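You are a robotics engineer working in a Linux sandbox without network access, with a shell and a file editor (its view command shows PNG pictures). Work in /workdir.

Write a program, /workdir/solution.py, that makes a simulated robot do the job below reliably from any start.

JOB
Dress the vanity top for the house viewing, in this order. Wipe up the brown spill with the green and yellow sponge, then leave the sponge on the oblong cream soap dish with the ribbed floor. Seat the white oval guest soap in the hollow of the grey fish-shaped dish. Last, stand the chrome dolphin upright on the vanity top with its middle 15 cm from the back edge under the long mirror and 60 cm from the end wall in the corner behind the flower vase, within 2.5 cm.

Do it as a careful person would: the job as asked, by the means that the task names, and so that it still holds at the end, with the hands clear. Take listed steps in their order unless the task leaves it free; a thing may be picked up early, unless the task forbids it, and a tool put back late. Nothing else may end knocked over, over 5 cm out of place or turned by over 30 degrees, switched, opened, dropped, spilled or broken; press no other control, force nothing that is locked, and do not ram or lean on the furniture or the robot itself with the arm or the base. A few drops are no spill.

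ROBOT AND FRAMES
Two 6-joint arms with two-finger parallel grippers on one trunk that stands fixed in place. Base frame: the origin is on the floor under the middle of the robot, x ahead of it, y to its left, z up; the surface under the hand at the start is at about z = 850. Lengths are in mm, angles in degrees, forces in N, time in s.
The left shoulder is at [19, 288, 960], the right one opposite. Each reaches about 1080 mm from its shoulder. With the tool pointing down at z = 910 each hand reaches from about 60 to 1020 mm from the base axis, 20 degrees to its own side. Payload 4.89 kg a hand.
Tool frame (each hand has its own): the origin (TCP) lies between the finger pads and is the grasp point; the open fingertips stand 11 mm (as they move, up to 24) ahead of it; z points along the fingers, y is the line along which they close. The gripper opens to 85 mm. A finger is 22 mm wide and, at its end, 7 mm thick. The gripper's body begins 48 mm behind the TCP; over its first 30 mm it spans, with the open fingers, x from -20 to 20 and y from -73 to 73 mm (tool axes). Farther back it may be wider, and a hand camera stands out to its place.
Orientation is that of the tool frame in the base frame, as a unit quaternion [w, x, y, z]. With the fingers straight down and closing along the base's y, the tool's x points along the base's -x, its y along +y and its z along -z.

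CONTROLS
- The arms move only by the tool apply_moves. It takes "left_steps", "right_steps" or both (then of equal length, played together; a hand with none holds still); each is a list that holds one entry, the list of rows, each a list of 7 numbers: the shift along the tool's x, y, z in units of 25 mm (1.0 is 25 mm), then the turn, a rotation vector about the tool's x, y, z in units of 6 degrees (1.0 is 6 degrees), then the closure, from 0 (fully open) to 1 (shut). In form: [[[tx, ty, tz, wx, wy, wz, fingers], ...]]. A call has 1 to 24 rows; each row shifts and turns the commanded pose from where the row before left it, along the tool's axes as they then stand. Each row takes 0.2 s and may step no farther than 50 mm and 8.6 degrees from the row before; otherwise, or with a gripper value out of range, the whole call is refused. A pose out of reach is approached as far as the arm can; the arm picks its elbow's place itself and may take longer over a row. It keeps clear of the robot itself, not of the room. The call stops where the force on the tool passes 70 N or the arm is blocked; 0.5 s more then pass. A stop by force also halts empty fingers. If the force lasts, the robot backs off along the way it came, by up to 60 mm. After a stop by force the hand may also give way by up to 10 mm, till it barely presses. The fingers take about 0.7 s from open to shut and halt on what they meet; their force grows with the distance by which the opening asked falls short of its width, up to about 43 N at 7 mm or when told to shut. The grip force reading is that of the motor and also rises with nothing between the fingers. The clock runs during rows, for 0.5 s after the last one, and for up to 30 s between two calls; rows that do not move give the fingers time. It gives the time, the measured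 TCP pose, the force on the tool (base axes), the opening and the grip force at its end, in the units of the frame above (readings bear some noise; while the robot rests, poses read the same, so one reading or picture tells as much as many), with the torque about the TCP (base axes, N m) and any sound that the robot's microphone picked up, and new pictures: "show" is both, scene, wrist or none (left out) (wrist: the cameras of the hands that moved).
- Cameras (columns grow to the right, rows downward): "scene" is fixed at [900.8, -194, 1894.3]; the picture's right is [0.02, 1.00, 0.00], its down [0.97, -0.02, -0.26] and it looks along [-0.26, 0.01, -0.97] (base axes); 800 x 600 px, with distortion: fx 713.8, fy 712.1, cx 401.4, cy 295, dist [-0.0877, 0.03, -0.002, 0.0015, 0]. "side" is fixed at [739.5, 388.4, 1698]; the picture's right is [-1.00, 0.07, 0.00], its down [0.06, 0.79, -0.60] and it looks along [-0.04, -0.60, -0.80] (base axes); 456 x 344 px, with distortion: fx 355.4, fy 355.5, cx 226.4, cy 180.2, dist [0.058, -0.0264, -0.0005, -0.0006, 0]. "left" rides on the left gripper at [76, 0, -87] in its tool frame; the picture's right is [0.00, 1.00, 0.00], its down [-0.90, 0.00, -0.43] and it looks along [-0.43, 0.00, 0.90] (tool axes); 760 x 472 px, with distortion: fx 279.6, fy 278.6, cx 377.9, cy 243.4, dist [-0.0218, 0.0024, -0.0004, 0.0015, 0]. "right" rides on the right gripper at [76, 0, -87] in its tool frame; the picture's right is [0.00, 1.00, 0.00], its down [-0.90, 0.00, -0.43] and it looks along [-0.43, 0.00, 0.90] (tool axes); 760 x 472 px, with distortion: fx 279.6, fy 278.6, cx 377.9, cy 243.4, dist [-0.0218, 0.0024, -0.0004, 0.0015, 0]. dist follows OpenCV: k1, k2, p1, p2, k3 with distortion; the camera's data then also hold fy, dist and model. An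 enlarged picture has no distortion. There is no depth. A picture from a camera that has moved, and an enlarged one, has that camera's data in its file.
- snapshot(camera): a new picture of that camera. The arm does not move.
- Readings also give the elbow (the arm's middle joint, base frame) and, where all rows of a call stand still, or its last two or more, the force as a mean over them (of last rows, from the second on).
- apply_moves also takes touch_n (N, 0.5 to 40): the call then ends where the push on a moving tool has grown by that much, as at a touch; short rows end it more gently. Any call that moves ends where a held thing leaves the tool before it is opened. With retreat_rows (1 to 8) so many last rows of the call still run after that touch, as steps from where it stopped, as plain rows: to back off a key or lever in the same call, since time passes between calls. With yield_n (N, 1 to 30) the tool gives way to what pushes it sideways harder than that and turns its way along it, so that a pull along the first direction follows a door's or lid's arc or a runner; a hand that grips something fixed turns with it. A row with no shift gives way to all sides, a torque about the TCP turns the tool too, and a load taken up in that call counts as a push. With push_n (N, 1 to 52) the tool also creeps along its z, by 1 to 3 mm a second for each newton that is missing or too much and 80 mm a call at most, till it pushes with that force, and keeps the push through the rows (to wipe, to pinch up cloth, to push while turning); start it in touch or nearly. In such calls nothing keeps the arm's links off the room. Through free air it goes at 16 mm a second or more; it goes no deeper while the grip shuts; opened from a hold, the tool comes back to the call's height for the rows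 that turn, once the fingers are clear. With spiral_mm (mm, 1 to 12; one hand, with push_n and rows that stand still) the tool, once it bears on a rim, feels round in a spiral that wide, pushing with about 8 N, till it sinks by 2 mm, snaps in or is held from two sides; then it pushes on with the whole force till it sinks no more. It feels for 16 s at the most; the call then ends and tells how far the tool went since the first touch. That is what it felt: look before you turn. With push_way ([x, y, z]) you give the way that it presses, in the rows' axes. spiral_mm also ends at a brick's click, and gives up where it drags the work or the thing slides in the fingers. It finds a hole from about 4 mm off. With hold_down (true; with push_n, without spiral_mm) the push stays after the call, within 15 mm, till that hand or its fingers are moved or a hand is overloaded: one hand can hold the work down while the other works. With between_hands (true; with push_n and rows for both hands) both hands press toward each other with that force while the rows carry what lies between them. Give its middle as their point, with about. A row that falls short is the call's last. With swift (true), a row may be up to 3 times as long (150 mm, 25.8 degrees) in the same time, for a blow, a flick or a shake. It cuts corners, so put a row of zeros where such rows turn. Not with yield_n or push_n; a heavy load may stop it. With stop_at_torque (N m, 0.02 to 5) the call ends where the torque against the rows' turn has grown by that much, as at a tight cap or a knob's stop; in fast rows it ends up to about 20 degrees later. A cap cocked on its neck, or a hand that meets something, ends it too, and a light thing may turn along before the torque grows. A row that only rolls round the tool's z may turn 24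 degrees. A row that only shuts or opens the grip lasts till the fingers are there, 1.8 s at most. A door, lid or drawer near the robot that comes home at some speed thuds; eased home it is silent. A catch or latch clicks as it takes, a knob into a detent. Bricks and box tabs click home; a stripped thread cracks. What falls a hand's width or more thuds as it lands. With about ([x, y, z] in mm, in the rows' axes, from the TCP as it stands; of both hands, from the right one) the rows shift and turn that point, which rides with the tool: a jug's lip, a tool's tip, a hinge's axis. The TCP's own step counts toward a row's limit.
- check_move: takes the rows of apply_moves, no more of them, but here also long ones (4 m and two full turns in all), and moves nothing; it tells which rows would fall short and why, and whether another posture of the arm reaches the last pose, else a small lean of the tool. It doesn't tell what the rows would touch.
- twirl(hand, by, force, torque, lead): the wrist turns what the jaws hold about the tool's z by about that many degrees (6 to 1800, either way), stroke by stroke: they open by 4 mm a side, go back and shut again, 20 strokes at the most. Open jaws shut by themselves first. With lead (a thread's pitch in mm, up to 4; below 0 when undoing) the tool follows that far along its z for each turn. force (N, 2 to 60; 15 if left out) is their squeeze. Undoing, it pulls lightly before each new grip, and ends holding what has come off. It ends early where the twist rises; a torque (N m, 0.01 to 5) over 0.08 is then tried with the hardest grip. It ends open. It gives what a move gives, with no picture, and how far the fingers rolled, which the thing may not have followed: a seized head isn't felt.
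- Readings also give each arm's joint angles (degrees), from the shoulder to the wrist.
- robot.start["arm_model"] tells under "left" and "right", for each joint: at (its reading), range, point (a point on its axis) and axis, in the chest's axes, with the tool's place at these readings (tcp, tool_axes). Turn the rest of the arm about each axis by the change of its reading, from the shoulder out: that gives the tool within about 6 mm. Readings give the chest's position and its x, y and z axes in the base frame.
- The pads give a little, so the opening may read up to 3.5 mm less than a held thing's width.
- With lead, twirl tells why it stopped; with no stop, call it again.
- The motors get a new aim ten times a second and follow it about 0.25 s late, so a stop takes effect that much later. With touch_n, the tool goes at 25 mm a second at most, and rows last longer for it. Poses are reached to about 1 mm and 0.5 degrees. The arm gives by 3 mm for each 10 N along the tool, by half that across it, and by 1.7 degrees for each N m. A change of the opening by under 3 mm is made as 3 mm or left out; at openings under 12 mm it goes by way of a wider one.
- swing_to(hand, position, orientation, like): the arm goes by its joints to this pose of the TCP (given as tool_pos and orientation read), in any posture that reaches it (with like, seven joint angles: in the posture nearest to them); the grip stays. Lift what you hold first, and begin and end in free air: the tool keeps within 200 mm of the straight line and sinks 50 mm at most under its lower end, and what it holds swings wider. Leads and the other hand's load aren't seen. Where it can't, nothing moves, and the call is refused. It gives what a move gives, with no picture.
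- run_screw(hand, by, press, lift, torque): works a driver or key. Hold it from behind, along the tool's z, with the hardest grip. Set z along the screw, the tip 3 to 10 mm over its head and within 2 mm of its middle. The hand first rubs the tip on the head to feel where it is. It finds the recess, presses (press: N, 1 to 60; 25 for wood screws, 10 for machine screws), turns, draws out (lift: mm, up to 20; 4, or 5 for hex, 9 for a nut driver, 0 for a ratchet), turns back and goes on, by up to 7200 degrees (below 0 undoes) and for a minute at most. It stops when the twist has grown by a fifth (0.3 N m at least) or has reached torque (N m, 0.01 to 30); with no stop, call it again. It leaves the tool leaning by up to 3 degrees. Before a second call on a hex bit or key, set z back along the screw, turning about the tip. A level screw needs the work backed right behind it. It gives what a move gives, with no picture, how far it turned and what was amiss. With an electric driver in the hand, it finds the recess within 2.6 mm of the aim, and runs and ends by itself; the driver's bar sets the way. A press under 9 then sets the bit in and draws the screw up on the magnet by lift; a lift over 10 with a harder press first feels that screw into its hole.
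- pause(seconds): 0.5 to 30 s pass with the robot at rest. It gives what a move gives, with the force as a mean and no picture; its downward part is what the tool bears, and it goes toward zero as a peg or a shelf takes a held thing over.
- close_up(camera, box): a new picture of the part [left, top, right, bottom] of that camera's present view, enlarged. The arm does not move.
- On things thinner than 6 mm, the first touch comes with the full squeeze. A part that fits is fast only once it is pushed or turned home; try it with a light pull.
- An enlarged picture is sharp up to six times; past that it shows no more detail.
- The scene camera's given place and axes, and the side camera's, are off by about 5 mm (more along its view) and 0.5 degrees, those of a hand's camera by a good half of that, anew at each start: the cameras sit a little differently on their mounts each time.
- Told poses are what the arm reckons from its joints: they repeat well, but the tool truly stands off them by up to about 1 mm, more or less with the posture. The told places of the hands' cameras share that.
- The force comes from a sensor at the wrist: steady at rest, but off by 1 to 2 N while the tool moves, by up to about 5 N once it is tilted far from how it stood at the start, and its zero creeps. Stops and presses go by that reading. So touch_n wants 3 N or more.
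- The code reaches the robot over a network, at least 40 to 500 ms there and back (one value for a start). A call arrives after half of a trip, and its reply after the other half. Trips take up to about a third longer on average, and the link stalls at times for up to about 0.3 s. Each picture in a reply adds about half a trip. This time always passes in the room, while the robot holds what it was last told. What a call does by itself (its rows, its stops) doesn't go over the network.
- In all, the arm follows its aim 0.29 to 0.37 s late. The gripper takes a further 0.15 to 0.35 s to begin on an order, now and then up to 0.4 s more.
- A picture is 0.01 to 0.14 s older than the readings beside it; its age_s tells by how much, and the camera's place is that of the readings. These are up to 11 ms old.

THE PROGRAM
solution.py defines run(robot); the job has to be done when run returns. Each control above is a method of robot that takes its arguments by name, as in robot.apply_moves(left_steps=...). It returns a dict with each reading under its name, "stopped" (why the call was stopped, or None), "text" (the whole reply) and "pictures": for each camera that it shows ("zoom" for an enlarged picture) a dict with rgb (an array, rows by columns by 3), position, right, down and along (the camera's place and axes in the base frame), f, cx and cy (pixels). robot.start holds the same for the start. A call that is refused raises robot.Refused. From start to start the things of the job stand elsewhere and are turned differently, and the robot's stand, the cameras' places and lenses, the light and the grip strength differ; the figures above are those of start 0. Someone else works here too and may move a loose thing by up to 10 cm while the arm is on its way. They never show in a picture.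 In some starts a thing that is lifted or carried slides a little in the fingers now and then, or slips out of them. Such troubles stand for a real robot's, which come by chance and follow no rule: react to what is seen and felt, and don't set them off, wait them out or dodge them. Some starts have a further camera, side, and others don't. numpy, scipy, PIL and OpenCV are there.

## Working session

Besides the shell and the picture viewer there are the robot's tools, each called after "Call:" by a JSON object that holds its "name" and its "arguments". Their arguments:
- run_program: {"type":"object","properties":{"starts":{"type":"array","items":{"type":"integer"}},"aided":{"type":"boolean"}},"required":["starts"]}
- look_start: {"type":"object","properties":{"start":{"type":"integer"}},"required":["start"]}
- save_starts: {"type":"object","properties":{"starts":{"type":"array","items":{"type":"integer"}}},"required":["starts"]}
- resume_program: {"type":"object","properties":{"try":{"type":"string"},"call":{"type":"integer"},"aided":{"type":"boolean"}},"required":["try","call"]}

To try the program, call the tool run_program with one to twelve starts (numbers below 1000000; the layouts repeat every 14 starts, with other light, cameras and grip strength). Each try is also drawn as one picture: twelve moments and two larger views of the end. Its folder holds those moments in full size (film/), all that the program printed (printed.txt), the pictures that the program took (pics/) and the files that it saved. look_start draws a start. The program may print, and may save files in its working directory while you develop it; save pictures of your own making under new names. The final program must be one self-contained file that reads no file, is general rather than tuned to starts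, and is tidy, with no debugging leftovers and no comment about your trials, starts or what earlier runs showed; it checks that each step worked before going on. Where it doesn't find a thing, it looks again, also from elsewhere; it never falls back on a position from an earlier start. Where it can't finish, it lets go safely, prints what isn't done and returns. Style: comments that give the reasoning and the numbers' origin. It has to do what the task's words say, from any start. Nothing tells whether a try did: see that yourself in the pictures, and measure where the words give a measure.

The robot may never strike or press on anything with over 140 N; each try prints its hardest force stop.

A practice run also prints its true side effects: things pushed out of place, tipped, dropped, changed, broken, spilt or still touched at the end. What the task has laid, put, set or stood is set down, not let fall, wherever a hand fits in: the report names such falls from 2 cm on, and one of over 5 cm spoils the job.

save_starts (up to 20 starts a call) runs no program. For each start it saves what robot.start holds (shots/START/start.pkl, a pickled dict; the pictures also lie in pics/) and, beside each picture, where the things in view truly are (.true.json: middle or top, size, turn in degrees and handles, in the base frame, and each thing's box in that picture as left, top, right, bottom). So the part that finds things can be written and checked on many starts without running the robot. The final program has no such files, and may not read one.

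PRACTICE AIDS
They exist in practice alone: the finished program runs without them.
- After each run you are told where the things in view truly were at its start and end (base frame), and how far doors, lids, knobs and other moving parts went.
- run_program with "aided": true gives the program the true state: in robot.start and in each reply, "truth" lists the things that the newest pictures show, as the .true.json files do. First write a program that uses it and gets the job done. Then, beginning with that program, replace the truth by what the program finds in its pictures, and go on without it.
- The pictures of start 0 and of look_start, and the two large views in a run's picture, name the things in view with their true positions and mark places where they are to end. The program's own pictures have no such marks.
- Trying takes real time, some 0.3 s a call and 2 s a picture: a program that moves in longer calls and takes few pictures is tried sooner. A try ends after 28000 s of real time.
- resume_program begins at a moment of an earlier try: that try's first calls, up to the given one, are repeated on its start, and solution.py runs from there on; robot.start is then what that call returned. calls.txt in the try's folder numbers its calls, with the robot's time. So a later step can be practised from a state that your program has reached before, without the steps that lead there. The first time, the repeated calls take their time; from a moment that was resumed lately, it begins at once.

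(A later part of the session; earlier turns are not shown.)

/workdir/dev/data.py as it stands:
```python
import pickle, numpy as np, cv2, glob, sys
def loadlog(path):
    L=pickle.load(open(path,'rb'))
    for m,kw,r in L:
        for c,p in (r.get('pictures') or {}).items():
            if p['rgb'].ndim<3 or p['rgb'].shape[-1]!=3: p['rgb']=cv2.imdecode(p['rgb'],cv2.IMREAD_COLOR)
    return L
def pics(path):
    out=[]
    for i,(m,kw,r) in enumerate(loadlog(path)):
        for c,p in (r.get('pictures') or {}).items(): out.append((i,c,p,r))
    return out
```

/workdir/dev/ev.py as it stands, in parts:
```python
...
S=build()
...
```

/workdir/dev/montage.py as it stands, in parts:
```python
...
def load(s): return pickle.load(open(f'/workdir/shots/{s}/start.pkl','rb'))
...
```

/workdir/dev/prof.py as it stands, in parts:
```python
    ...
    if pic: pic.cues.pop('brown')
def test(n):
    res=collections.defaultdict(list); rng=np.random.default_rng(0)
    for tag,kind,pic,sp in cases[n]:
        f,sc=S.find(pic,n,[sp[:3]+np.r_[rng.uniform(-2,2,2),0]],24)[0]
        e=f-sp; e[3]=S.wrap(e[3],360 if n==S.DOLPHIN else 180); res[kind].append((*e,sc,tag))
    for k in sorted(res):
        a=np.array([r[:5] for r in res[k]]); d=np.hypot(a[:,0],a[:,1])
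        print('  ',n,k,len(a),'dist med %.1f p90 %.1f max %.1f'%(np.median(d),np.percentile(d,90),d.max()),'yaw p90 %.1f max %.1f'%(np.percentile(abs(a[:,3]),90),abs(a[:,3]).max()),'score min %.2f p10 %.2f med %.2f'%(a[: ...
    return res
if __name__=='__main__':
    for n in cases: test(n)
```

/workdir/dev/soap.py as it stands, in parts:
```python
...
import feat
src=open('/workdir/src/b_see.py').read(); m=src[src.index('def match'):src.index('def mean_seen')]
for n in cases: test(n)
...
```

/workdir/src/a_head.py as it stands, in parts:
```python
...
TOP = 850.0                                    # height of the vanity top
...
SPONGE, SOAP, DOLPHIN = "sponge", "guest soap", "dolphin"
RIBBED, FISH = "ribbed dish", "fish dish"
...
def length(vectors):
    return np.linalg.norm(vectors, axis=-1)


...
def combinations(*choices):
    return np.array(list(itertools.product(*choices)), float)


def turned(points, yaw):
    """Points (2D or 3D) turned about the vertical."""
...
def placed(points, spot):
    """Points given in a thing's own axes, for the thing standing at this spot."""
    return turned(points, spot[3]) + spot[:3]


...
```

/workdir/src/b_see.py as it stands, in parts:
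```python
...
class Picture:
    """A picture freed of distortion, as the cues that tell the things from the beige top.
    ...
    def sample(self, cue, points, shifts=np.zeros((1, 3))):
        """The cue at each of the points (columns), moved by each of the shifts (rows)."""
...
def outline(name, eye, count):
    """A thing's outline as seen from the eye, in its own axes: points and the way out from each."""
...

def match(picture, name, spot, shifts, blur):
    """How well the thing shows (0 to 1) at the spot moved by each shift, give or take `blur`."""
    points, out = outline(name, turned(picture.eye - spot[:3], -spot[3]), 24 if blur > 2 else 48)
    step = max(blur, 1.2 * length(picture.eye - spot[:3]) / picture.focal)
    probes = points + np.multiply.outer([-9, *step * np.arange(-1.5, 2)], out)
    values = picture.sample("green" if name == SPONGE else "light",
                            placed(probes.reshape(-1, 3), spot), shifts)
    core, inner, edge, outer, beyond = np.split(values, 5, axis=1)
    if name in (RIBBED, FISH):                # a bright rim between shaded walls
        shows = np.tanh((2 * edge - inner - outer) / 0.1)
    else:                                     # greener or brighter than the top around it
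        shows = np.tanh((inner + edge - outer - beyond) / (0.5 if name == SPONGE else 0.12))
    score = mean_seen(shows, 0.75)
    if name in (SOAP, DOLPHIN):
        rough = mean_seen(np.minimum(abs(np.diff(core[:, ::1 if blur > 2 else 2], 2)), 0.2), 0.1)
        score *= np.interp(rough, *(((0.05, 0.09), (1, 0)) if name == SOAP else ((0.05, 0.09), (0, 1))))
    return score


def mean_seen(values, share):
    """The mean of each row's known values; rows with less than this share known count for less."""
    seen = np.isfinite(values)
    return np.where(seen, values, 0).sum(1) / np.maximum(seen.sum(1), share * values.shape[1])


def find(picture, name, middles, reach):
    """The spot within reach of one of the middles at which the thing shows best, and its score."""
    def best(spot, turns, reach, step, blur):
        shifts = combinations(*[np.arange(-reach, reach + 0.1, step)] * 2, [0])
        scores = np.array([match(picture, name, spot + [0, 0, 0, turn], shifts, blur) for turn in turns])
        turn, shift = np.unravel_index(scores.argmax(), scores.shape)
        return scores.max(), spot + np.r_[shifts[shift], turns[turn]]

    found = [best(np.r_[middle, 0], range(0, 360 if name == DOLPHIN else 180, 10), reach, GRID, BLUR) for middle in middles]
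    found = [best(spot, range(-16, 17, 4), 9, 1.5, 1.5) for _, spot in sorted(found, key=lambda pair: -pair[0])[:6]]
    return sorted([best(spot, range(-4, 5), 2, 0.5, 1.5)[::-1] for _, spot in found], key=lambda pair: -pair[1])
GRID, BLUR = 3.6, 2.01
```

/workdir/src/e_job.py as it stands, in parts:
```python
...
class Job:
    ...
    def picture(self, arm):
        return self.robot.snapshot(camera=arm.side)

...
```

View /workdir/dev/a.png

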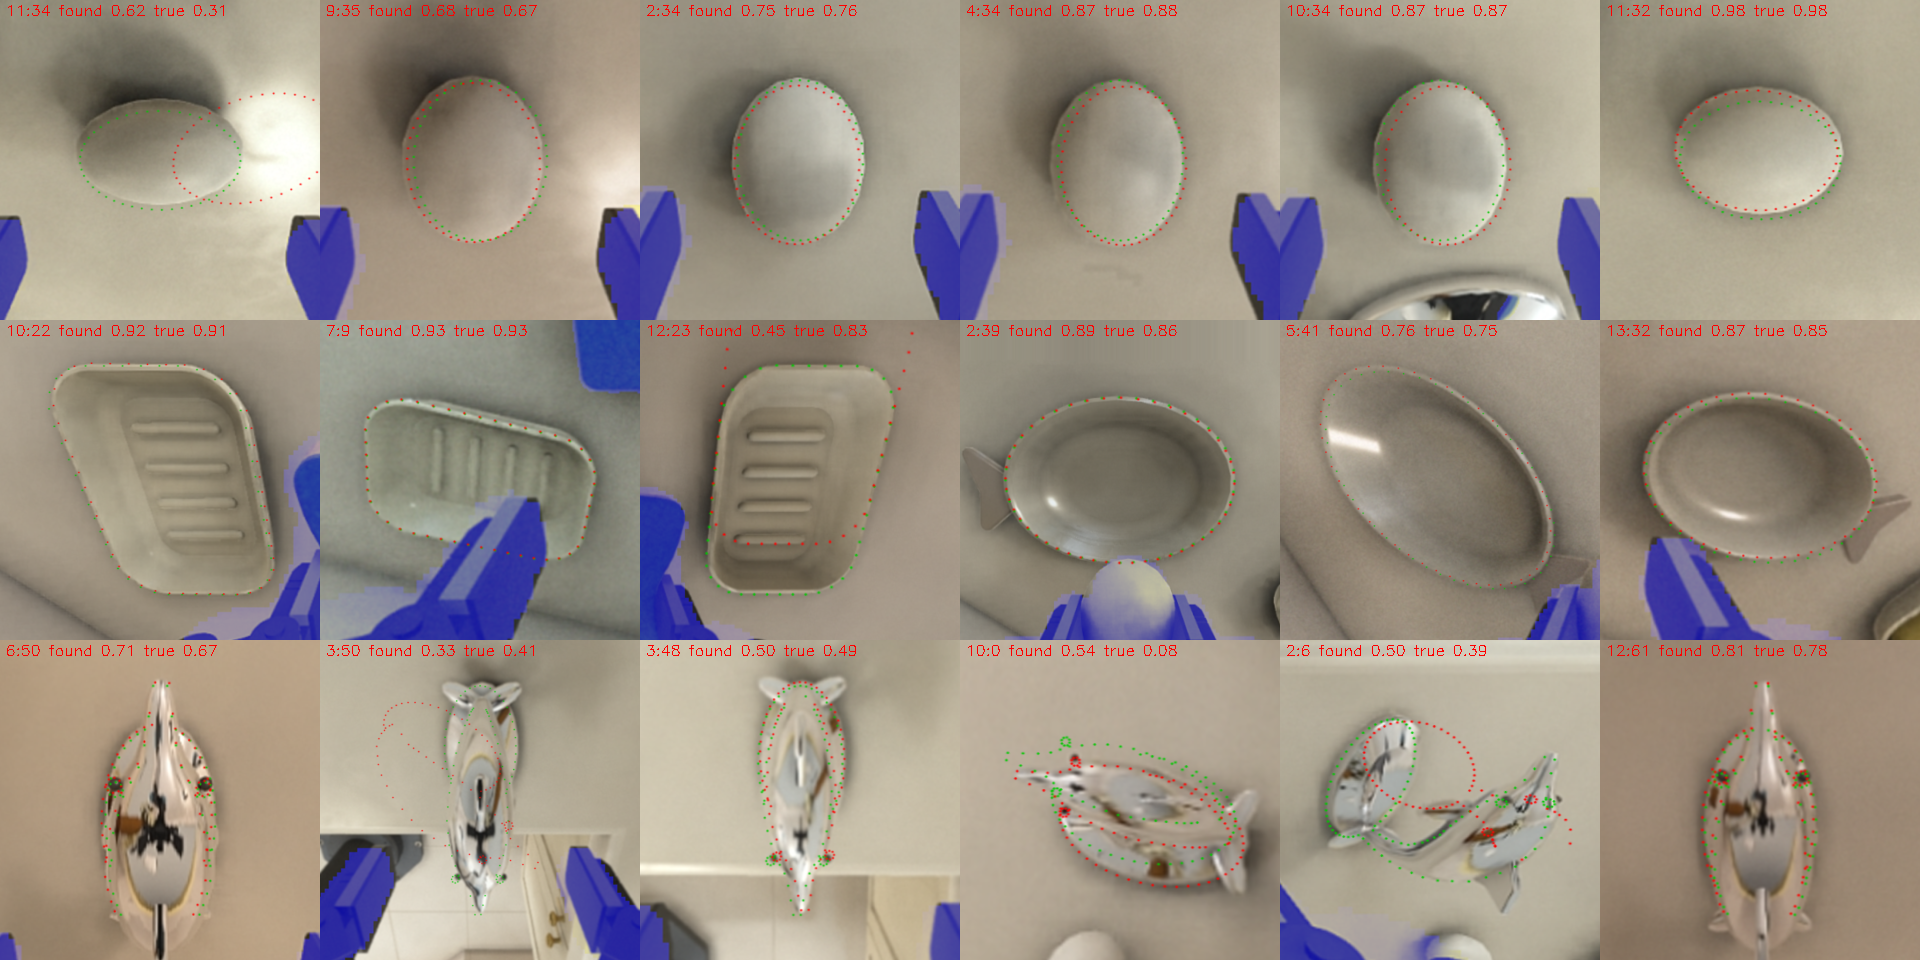

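```bash
cd /workdir; python3 - <<'E'
s=open('src/b_see.py').read()
s=s[:s.index('def match')]+'''def mean_seen(values, share):
    """The mean of each row's known values; a row with less than this share known counts for less."""
    seen = np.isfinite(values)
    return np.where(seen, values, 0).sum(1) / np.maximum(seen.sum(1), share * values.shape[1])


def match(picture, name, spot, shifts, rough):
    """How well the thing shows (0 to 1) at the spot moved by each shift, roughly or exactly."""
    points, out = outline(name, turned(picture.eye - spot[:3], -spot[3]), 24 if rough else 48)
    step = max(2.2 if rough else 1.5, 1.2 * length(picture.eye - spot[:3]) / picture.focal)
    probes = points + np.multiply.outer([-9, *step * np.arange(-1.5, 2)], out)
    values = picture.sample("green" if name == SPONGE else "light",
                            placed(probes.reshape(-1, 3), spot), shifts)
    core, inner, edge, outer, beyond = np.split(values, 5, axis=1)
    if name in (RIBBED, FISH):                # a thin bright rim between shaded walls
        rim = 2 * np.maximum(edge, outer) - beyond if rough else 2 * edge - outer
        return mean_seen(np.tanh((rim - inner) / 0.1), 0.75)
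    # Greener or brighter than what lies around it, by about half of this.
    contrast = {SPONGE: 0.5, SOAP: 0.2, DOLPHIN: 0.12}[name]
    shows = np.tanh((inner + edge - outer - beyond) / contrast)
    score = mean_seen(np.maximum(shows, -REV * shows), 0.75)
    if name == SPONGE:
        return score
    # Inside its outline the soap is smooth (under 0.04); the chrome is full of reflections (0.1).
    busy = mean_seen(np.minimum(abs(np.diff(core[:, ::1 if rough else 2], 2)), 0.2), 0.1)
    return score * np.interp(busy, (0.05, 0.09), (1, 0) if name == SOAP else (0, 1))


def best_match(picture, name, spot, turns, shifts, rough=False):
    scores = np.array([match(picture, name, spot + [0, 0, 0, turn], shifts, rough) for turn in turns])
    turn, shift = np.unravel_index(scores.argmax(), scores.shape)
    return scores.max(), spot + np.r_[shifts[shift], turns[turn]]


def square(reach, step):
    return combinations(*[np.arange(-reach, reach + 0.01, step)] * 2, [0])


def track(picture, name, spot, reach=9):
    """The score and spot of a thing that is known to within `reach` and about 20 degrees."""
    _, spot = best_match(picture, name, spot, range(-20, 21, 4), square(reach, 1.5))
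    return best_match(picture, name, spot, range(-4, 5), square(2, 0.5))


def search(picture, name, places):
    """The score and spot of a thing that is at one of these places, turned any way."""
    # The outline depends on the line of sight, so it is worked out anew for each 100 mm tile.
    _, tile = np.unique(places // 100, axis=0, return_inverse=True)
    found = []
    for group in (places[tile == index] for index in range(tile.max() + 1)):
        middle = group.mean(0)
        found.append(best_match(picture, name, np.r_[middle, 0],
                                range(0, 360 if name == DOLPHIN else 180, 10), group - middle, True))
    found.sort(key=lambda pair: -pair[0])
    return max((track(picture, name, spot) for _, spot in found[:5]), key=lambda pair: pair[0])
REV = 0
'''
open('src/b_see.py','w').write(s)
E
cd dev; python3 - <<'E'
s=open('prof.py').read()
s=s.replace("def test(n):","def test(n,mode):").replace("f,sc=S.find(pic,n,[sp[:3]+np.r_[rng.uniform(-2,2,2),0]],24)[0]",
"sc,f=S.track(pic,n,sp+np.r_[rng.uniform(-5,5,2),0,rng.uniform(-10,10)],24 if kind=='scene' else 12) if mode=='track' else S.search(pic,n,sp[:3]+np.r_[rng.uniform(-2,2,2),0]+S.square(60,mode))").replace("for n in cases: test(n)","for n in cases: test(n,'track')")
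open('prof.py','w').write(s)
E
export OMP_NUM_THREADS=1 OPENBLAS_NUM_THREADS=1; time python3 - <<'E'
from prof import *
for n in cases: test(n,'track')
print('REV .5'); S.REV=.5
for n in (S.SOAP,S.DOLPHIN): test(n,'track')
S.REV=0; print('search')
for n in (S.RIBBED,S.FISH,S.DOLPHIN): test(n,4)
E
```

```text
   ribbed dish far 27 dist med 3.7 p90 7.0 max 10.4 yaw p90 1.2 max 1.3 score min 0.63 p10 0.70 med 0.75 006_start8:4 006_start2:4
   ribbed dish near 11 dist med 2.0 p90 3.7 max 4.7 yaw p90 1.1 max 1.4 score min 0.81 p10 0.82 med 0.86 006_start3:22 006_start12:23
   ribbed dish scene 20 dist med 7.9 p90 14.5 max 20.0 yaw p90 1.0 max 1.2 score min 0.82 p10 0.84 med 0.89 shot1 shot15
   guest soap far 68 dist med 3.8 p90 6.1 max 8.3 yaw p90 14.6 max 29.3 score min 0.80 p10 0.86 med 0.92 006_start13:0 006_start7:6
   guest soap near 40 dist med 1.8 p90 3.0 max 5.3 yaw p90 10.1 max 12.2 score min 0.50 p10 0.79 med 0.93 006_start8:54 006_start11:34
   guest soap scene 20 dist med 7.7 p90 12.2 max 15.6 yaw p90 6.0 max 6.6 score min 0.83 p10 0.89 med 0.92 006_start7:0 006_start6:0
   fish dish far 20 dist med 4.6 p90 7.0 max 7.5 yaw p90 5.0 max 5.5 score min 0.61 p10 0.65 med 0.73 006_start7:4 006_start13:3
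   fish dish near 17 dist med 2.1 p90 3.1 max 4.2 yaw p90 2.6 max 4.3 score min 0.62 p10 0.71 med 0.80 006_start5:30 006_start9:40
   fish dish scene 22 dist med 8.2 p90 13.0 max 17.5 yaw p90 1.4 max 3.5 score min 0.78 p10 0.81 med 0.84 shot1 shot16
   dolphin far 39 dist med 2.9 p90 5.2 max 6.8 yaw p90 2.7 max 7.2 score min 0.59 p10 0.63 med 0.73 006_start13:6 006_start2:6
   dolphin near 38 dist med 2.3 p90 3.5 max 4.1 yaw p90 2.3 max 3.0 score min 0.62 p10 0.69 med 0.78 006_start11:60 006_start3:50
   dolphin scene 22 dist med 6.8 p90 13.2 max 15.4 yaw p90 2.1 max 2.3 score min 0.65 p10 0.66 med 0.71 006_start7:0 006_start10:0
REV .5
   guest soap far 68 dist med 3.7 p90 6.1 max 8.3 yaw p90 14.0 max 29.3 score min 0.80 p10 0.86 med 0.92 006_start13:0 006_start7:6
   guest soap near 40 dist med 1.8 p90 2.9 max 4.1 yaw p90 8.7 max 12.2 score min 0.64 p10 0.79 med 0.93 006_start11:32 006_start11:34
   guest soap scene 20 dist med 7.7 p90 12.2 max 15.6 yaw p90 6.0 max 6.6 score min 0.83 p10 0.89 med 0.92 006_start7:0 006_start6:0
   dolphin far 39 dist med 3.1 p90 5.2 max 6.8 yaw p90 2.9 max 8.2 score min 0.68 p10 0.70 med 0.79 006_start13:6 006_start13:3
   dolphin near 38 dist med 2.2 p90 3.3 max 4.1 yaw p90 2.0 max 2.7 score min 0.72 p10 0.74 med 0.83 006_start11:60 006_start3:48
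   dolphin scene 22 dist med 7.1 p90 13.1 max 15.4 yaw p90 1.9 max 2.1 score min 0.71 p10 0.73 med 0.77 006_start7:0 006_start10:0
search
   ribbed dish far 27 dist med 3.7 p90 7.3 max 10.4 yaw p90 1.0 max 2.0 score min 0.63 p10 0.70 med 0.75 006_start8:4 006_start2:4
   ribbed dish near 11 dist med 2.4 p90 23.2 max 32.6 yaw p90 1.0 max 89.0 score min 0.45 p10 0.50 med 0.85 006_start12:23 006_start12:23
   ribbed dish scene 20 dist med 7.9 p90 14.6 max 20.2 yaw p90 1.0 max 1.0 score min 0.41 p10 0.82 med 0.89 shot1 shot18
   fish dish far 20 dist med 4.8 p90 6.9 max 7.4 yaw p90 5.0 max 6.0 score min 0.61 p10 0.65 med 0.73 006_start7:4 006_start13:3
   fish dish near 17 dist med 2.2 p90 3.5 max 4.7 yaw p90 3.0 max 5.0 score min 0.59 p10 0.71 med 0.80 006_start9:40 006_start9:40
   fish dish scene 22 dist med 8.2 p90 13.1 max 17.8 yaw p90 1.9 max 3.0 score min 0.78 p10 0.81 med 0.84 shot1 shot16
   dolphin far 39 dist med 2.9 p90 5.3 max 27.1 yaw p90 3.0 max 58.0 score min 0.54 p10 0.63 med 0.73 006_start2:6 006_start2:6
   dolphin near 38 dist med 2.4 p90 3.5 max 27.6 yaw p90 2.0 max 179.0 score min 0.64 p10 0.68 med 0.78 006_start3:50 006_start3:48
   dolphin scene 22 dist med 6.8 p90 13.2 max 15.6 yaw p90 2.0 max 2.0 score min 0.65 p10 0.66 med 0.71 006_start7:0 006_start10:0
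real	1m41.480s
user	1m42.803s
sys	0m4.244s
```

```bash
cd /workdir; python3 - <<'E'
s=open('src/b_see.py').read()
s=s[:s.index('def search')]+'''def search(picture, name, places):
    """The score and spot of a thing that is at one of these places, turned any way."""
    # The outline depends on the line of sight, so it is worked out anew for each 100 mm tile.
    _, tile = np.unique(places // 100, axis=0, return_inverse=True)
    found = []
    for group in (places[tile == index] for index in range(tile.max() + 1)):
        middle = group.mean(0)
        found += [best_match(picture, name, np.r_[middle, yaw], (-10, 0, 10), group - middle, True)
                  for yaw in range(0, 360 if name == DOLPHIN else 180, 30)]
    found.sort(key=lambda pair: -pair[0])
    return max((track(picture, name, spot) for _, spot in found[:10]), key=lambda pair: pair[0])


def dark_line(pictures, yaws, distances, span):
    """The score, direction and distance of the shaded crease where a wall stands on the top.

    The crease is sought `distances` away from the robot toward each yaw, over `span` to the left.
    """
    best = 0, None, None
    for yaw in yaws:
        line = turned(combinations([0], span, [TOP]), yaw)
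        score = 0
        for picture in pictures:
            near, crease, far = (picture.sample("light", line, turned(combinations(distances + aside, [0], [0]), yaw))
                                 for aside in (-12, 0, 12))
            score += mean_seen(np.tanh((np.minimum(near, far) - crease) / 0.15), 0.4) / len(pictures)
        if score.max() > best[0]:
            best = score.max(), yaw, distances[score.argmax()]
    return best
REV = 0.5
'''
open('src/b_see.py','w').write(s)
E
cd dev; export OMP_NUM_THREADS=1 OPENBLAS_NUM_THREADS=1; cat > walls.py <<'E'
from ev import *
items=pickle.load(open('items.pkl','rb'))
for s in range(2,14):
    I=[x for x in items if x[0].startswith(f'006_start{s}:') and x[1]!='scene']; v=I[0][6]
    P={(x[0].split(':')[1],x[1]):S.Picture(x[2],x[3]) for x in I}
    t=time.time()
    ov=[P['3','left'],P['4','right']]
    b=S.dark_line(ov,np.arange(-10,10.1,.5),np.arange(750,1250,2.),np.arange(-600,300,10))
    b2=S.dark_line(ov,np.arange(-10,10.1,.5),np.r_[np.arange(750,b[2]-25,2.),np.arange(b[2]+25,1400,2.)],np.arange(-600,300,10))
    e=S.dark_line(ov[1:],[b[1]-90],np.arange(750,1400,2.),np.arange(b[2]-500,b[2],10))
    e2=S.dark_line(ov[1:],[b[1]-90],np.r_[np.arange(750,e[2]-25,2.),np.arange(e[2]+25,1500,2.)],np.arange(b[2]-500,b[2],10))
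    ec=S.dark_line([P['6','right']],[b[1]-90],e[2]+np.arange(-24,25,1.),np.arange(b[2]-500,b[2],10))
    last=list(P.values())[-1]
    bc=S.dark_line([last],[b[1]],b[2]+np.arange(-24,25,1.),np.arange(600-e[2]-150,600-e[2]+150,5))
    goal=S.turned([bc[2]-150,600-ec[2]],b[1])
    print(s,'back %.2f yaw %.1f err %+.0f (2nd %.2f %+.0f) | end %.2f err %+.0f (2nd %.2f %+.0f) | close end %.2f %+.0f back %.2f %+.0f'%(b[0],b[1],b[2]-v[0]-250,b2[0],b2[2]-v[0]-250,e[0],e[2]-850+v[1],e2[0],e2[2]-850+v[1],ec[0],ec[2]-850+v[1],bc[0],bc[2]-v[0]-250),'goal err',np.round(goal-v[:2]-[100,-250]),'%.1fs'%(time.time()-t))
E
python3 walls.py
```

```text
Traceback (most recent call last):
  File "/workdir/dev/walls.py", line 16, in <module>
    print(s,'back %.2f yaw %.1f err %+.0f (2nd %.2f %+.0f) | end %.2f err %+.0f (2nd %.2f %+.0f) | close end %.2f %+.0f back %.2f %+.0f'%(b[0],b[1],b[2]-v[0]-250,b2[0],b2[2]-v[0]-250,e[0],e[2]-850+v[1],e2[0],e2[2]-850+v[1],ec[0],ec[2]-850+v[1],bc[0],bc[2]-v[0]-250),'goal err',np.round(goal-v[:2]-[100,-250]),'%.1fs'%(time.time()-t))
                                                                                                                                                                                                                ~~~~~^~~~
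TypeError: unsupported operand type(s) for -: 'NoneType' and 'int'
```

```bash
cd /workdir; sed -i 's/best = 0, None, None/best = -1, None, None/' src/b_see.py; cd dev; export OMP_NUM_THREADS=1 OPENBLAS_NUM_THREADS=1; python3 walls.py
```

```text
2 back 0.27 yaw 0.0 err -4 (2nd 0.15 +353) | end 0.44 err -8 (2nd 0.00 +299) | close end 0.85 -6 back 0.69 -3 goal err [-3.  6.] 0.3s
3 back 0.20 yaw 0.5 err -8 (2nd 0.10 +351) | end 0.33 err +6 (2nd 0.00 +263) | close end 0.82 +2 back 0.67 -5 goal err [-1.  5.] 0.4s
4 back 0.33 yaw 0.0 err +2 (2nd -0.01 +131) | end 0.42 err +4 (2nd 0.03 +373) | close end 0.83 -2 back 0.70 -2 goal err [-2.  2.] 0.4s
5 back 0.28 yaw -0.5 err -4 (2nd -0.01 -178) | end 0.43 err -8 (2nd 0.04 +359) | close end 0.81 -9 back 0.74 -1 goal err [-5.  1.] 0.3s
6 back 0.42 yaw 0.0 err -8 (2nd 0.21 +353) | end 0.36 err -2 (2nd 0.00 +239) | close end 0.83 -3 back 0.72 -6 goal err [-6.  3.] 0.4s
7 back 0.22 yaw 0.5 err -4 (2nd 0.01 -164) | end 0.37 err +4 (2nd 0.00 +353) | close end 0.81 +3 back 0.63 -9 goal err [-5.  5.] 0.4s
8 back 0.19 yaw 0.0 err -6 (2nd -0.01 +183) | end 0.46 err +6 (2nd 0.00 +377) | close end 0.84 +0 back 0.72 -5 goal err [-5.  0.] 0.3s
9 back 0.28 yaw 0.0 err +4 (2nd -0.01 +275) | end 0.42 err +10 (2nd 0.02 +365) | close end 0.80 +3 back 0.59 +2 goal err [ 2. -3.] 0.4s
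10 back 0.43 yaw 0.0 err -6 (2nd 0.09 +333) | end 0.41 err +0 (2nd 0.00 +327) | close end 0.82 -2 back 0.81 -2 goal err [-2.  2.] 0.3s
11 back 0.32 yaw 0.0 err -4 (2nd 0.07 +365) | end 0.38 err +8 (2nd 0.00 +193) | close end 0.83 +1 back 0.87 -1 goal err [-1. -1.] 0.4s
12 back 0.34 yaw 0.0 err -2 (2nd 0.02 +339) | end 0.40 err +2 (2nd 0.00 +333) | close end 0.82 -3 back 0.78 -3 goal err [-3.  3.] 0.4s
13 back 0.39 yaw 0.0 err -6 (2nd 0.15 +351) | end 0.40 err +4 (2nd 0.00 +285) | close end 0.80 -1 back 0.64 -5 goal err [-5.  1.] 0.3s
```

```bash
cd /workdir; python3 - <<'E'
import pickle,numpy as np
L=pickle.load(open('runs/006_start10/log.pkl','rb'))
for i,(m,kw,r) in enumerate(L[:58]):
    if m!='apply_moves': continue
    h='left' if 'left_steps' in kw else 'right'
    print(i,h,round(kw[h+'_steps'][0][-1][6],2),len(kw[h+'_steps'][0]),r[h+'_finger_gap'],r[h+'_finger_force'],r[h+'_contact_force'],(r['stopped'] or '')[:30],[ (t['centre'],t['yaw'],t['tilt']) for t in r['truth'] if t['name']=='guest soap' and i>35])
print([k for k in r.keys()])
E
```

```text
1 left 0.0 5 85.1 0.0 [0.4, -0.4, -0.5]  []
2 right 0.0 5 85.1 0.1 [0.6, 0.4, 0.1]  []
5 right 0.0 12 85.1 0.1 [0.1, 0.3, 0.4]  []
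7 right 0.0 10 85.1 0.0 [-0.1, 0.4, 0.2]  []
8 left 0.0 12 85.1 0.1 [-0.1, -0.7, 0.0]  []
10 left 0.0 3 85.1 0.0 [-0.2, 0.0, -0.1]  []
12 left 0.0 3 85.1 0.1 [-0.4, -0.1, 0.2]  []
13 left 0.51 1 44.2 6.1 [-0.7, -0.3, 4.4]  []
14 left 0.51 4 43.5 5.1 [-0.1, -0.5, -0.2]  []
15 left 0.51 4 43.5 5.1 [-0.3, 0.7, 0.1]  []
16 left 0.51 3 43.5 5.0 [-0.5, 0.0, 1.2] stopped in row 3 (left hand):  []
17 left 0.51 24 44.2 7.2 [-1.6, -3.5, 5.8]  []
18 left 0.51 3 43.5 4.8 [0.2, 0.4, -0.5]  []
19 left 0.51 3 43.5 5.5 [-0.1, -0.1, -0.3]  []
21 left 0.51 13 43.5 5.0 [0.1, -0.5, -0.3]  []
23 left 0.51 6 43.5 4.6 [-0.1, -0.4, -0.1]  []
25 left 0.51 4 43.5 5.6 [-0.3, -0.1, 1.3] stopped in row 4 (left hand):  []
26 left 0.13 1 74.9 0.1 [0.0, -0.5, 0.0]  []
27 left 0.13 3 74.9 0.2 [-0.2, 0.0, -0.5]  []
28 left 0.13 3 74.9 0.0 [0.2, 0.0, -0.1]  []
30 left 0.13 17 74.9 0.0 [0.1, -0.4, 0.1]  []
31 right 0.18 11 70.4 0.1 [-0.6, 0.2, -0.2]  []
33 right 0.18 3 70.4 0.0 [-0.3, 0.1, -0.1]  []
35 right 0.18 4 70.4 0.0 [0.1, 0.0, 0.0]  []
36 right 1.0 1 46.1 37.3 [0.1, 0.4, 0.0]  [([773.0, -467.0, 867.0], -107.0, 0)]
37 right 1.0 5 46.1 37.5 [-0.3, 0.3, -0.8]  [([773.0, -467.0, 909.0], -107.0, 1)]
38 right 1.0 24 9.6 2.2 [-0.1, -0.3, 0.2] stopped in row 20 (right hand) [([704.0, -254.0, 867.0], -112.0, 21)]
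41 right 0.0 1 84.8 0.0 [-0.1, -0.6, -0.2]  [([704.0, -254.0, 867.0], -112.0, 21)]
42 right 0.0 2 84.8 0.1 [-0.2, -0.2, -0.2]  [([704.0, -254.0, 867.0], -112.0, 21)]
44 right 0.18 5 70.1 0.0 [-0.4, 0.4, 0.0]  [([704.0, -254.0, 867.0], -112.0, 21)]
46 right 0.18 2 70.1 0.0 [-0.1, 0.4, -0.2]  [([704.0, -254.0, 867.0], -112.0, 21)]
48 right 0.18 4 70.1 0.0 [0.0, 0.0, 0.5]  [([704.0, -254.0, 867.0], -112.0, 21)]
49 right 1.0 1 46.1 37.4 [-1.0, 0.1, 4.4]  [([704.0, -254.0, 867.0], -112.0, 21)]
50 right 1.0 5 46.1 37.4 [-0.1, 0.1, -0.8]  [([704.0, -253.0, 905.0], -112.0, 21)]
51 right 1.0 9 46.1 37.6 [-0.1, -0.4, -0.5]  [([792.0, -128.0, 936.0], -68.0, 21)]
53 right 1.0 9 46.1 37.8 [-0.5, -0.2, -0.5]  [([873.0, -128.0, 916.0], -113.0, 20)]
55 right 1.0 5 46.1 37.3 [0.0, 0.3, 0.8] stopped in row 5 (right hand): [([872.0, -128.0, 871.0], -113.0, 21)]
56 right 0.35 1 55.7 0.1 [0.3, -0.5, 0.1]  [([873.0, -128.0, 871.0], -113.0, 21)]
57 right 0.35 4 55.0 0.0 [-0.2, 0.1, -0.7]  [([873.0, -128.0, 871.0], -113.0, 21)]
['stopped', 'text', 'clock', 'left_tool_pos', 'left_orientation', 'left_contact_force', 'left_ft_torque', 'left_finger_gap', 'left_finger_force', 'left_joint angles', 'left_elbow', 'right_tool_pos', 'right_orientation', 'right_contact_force', 'right_ft_torque', 'right_finger_gap', 'right_finger_force', 'right_joint angles', 'right_elbow', "right joints allow a turn about the tool's z of", 'chest position', 'chest axes', 'truth', 'pictures']
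```

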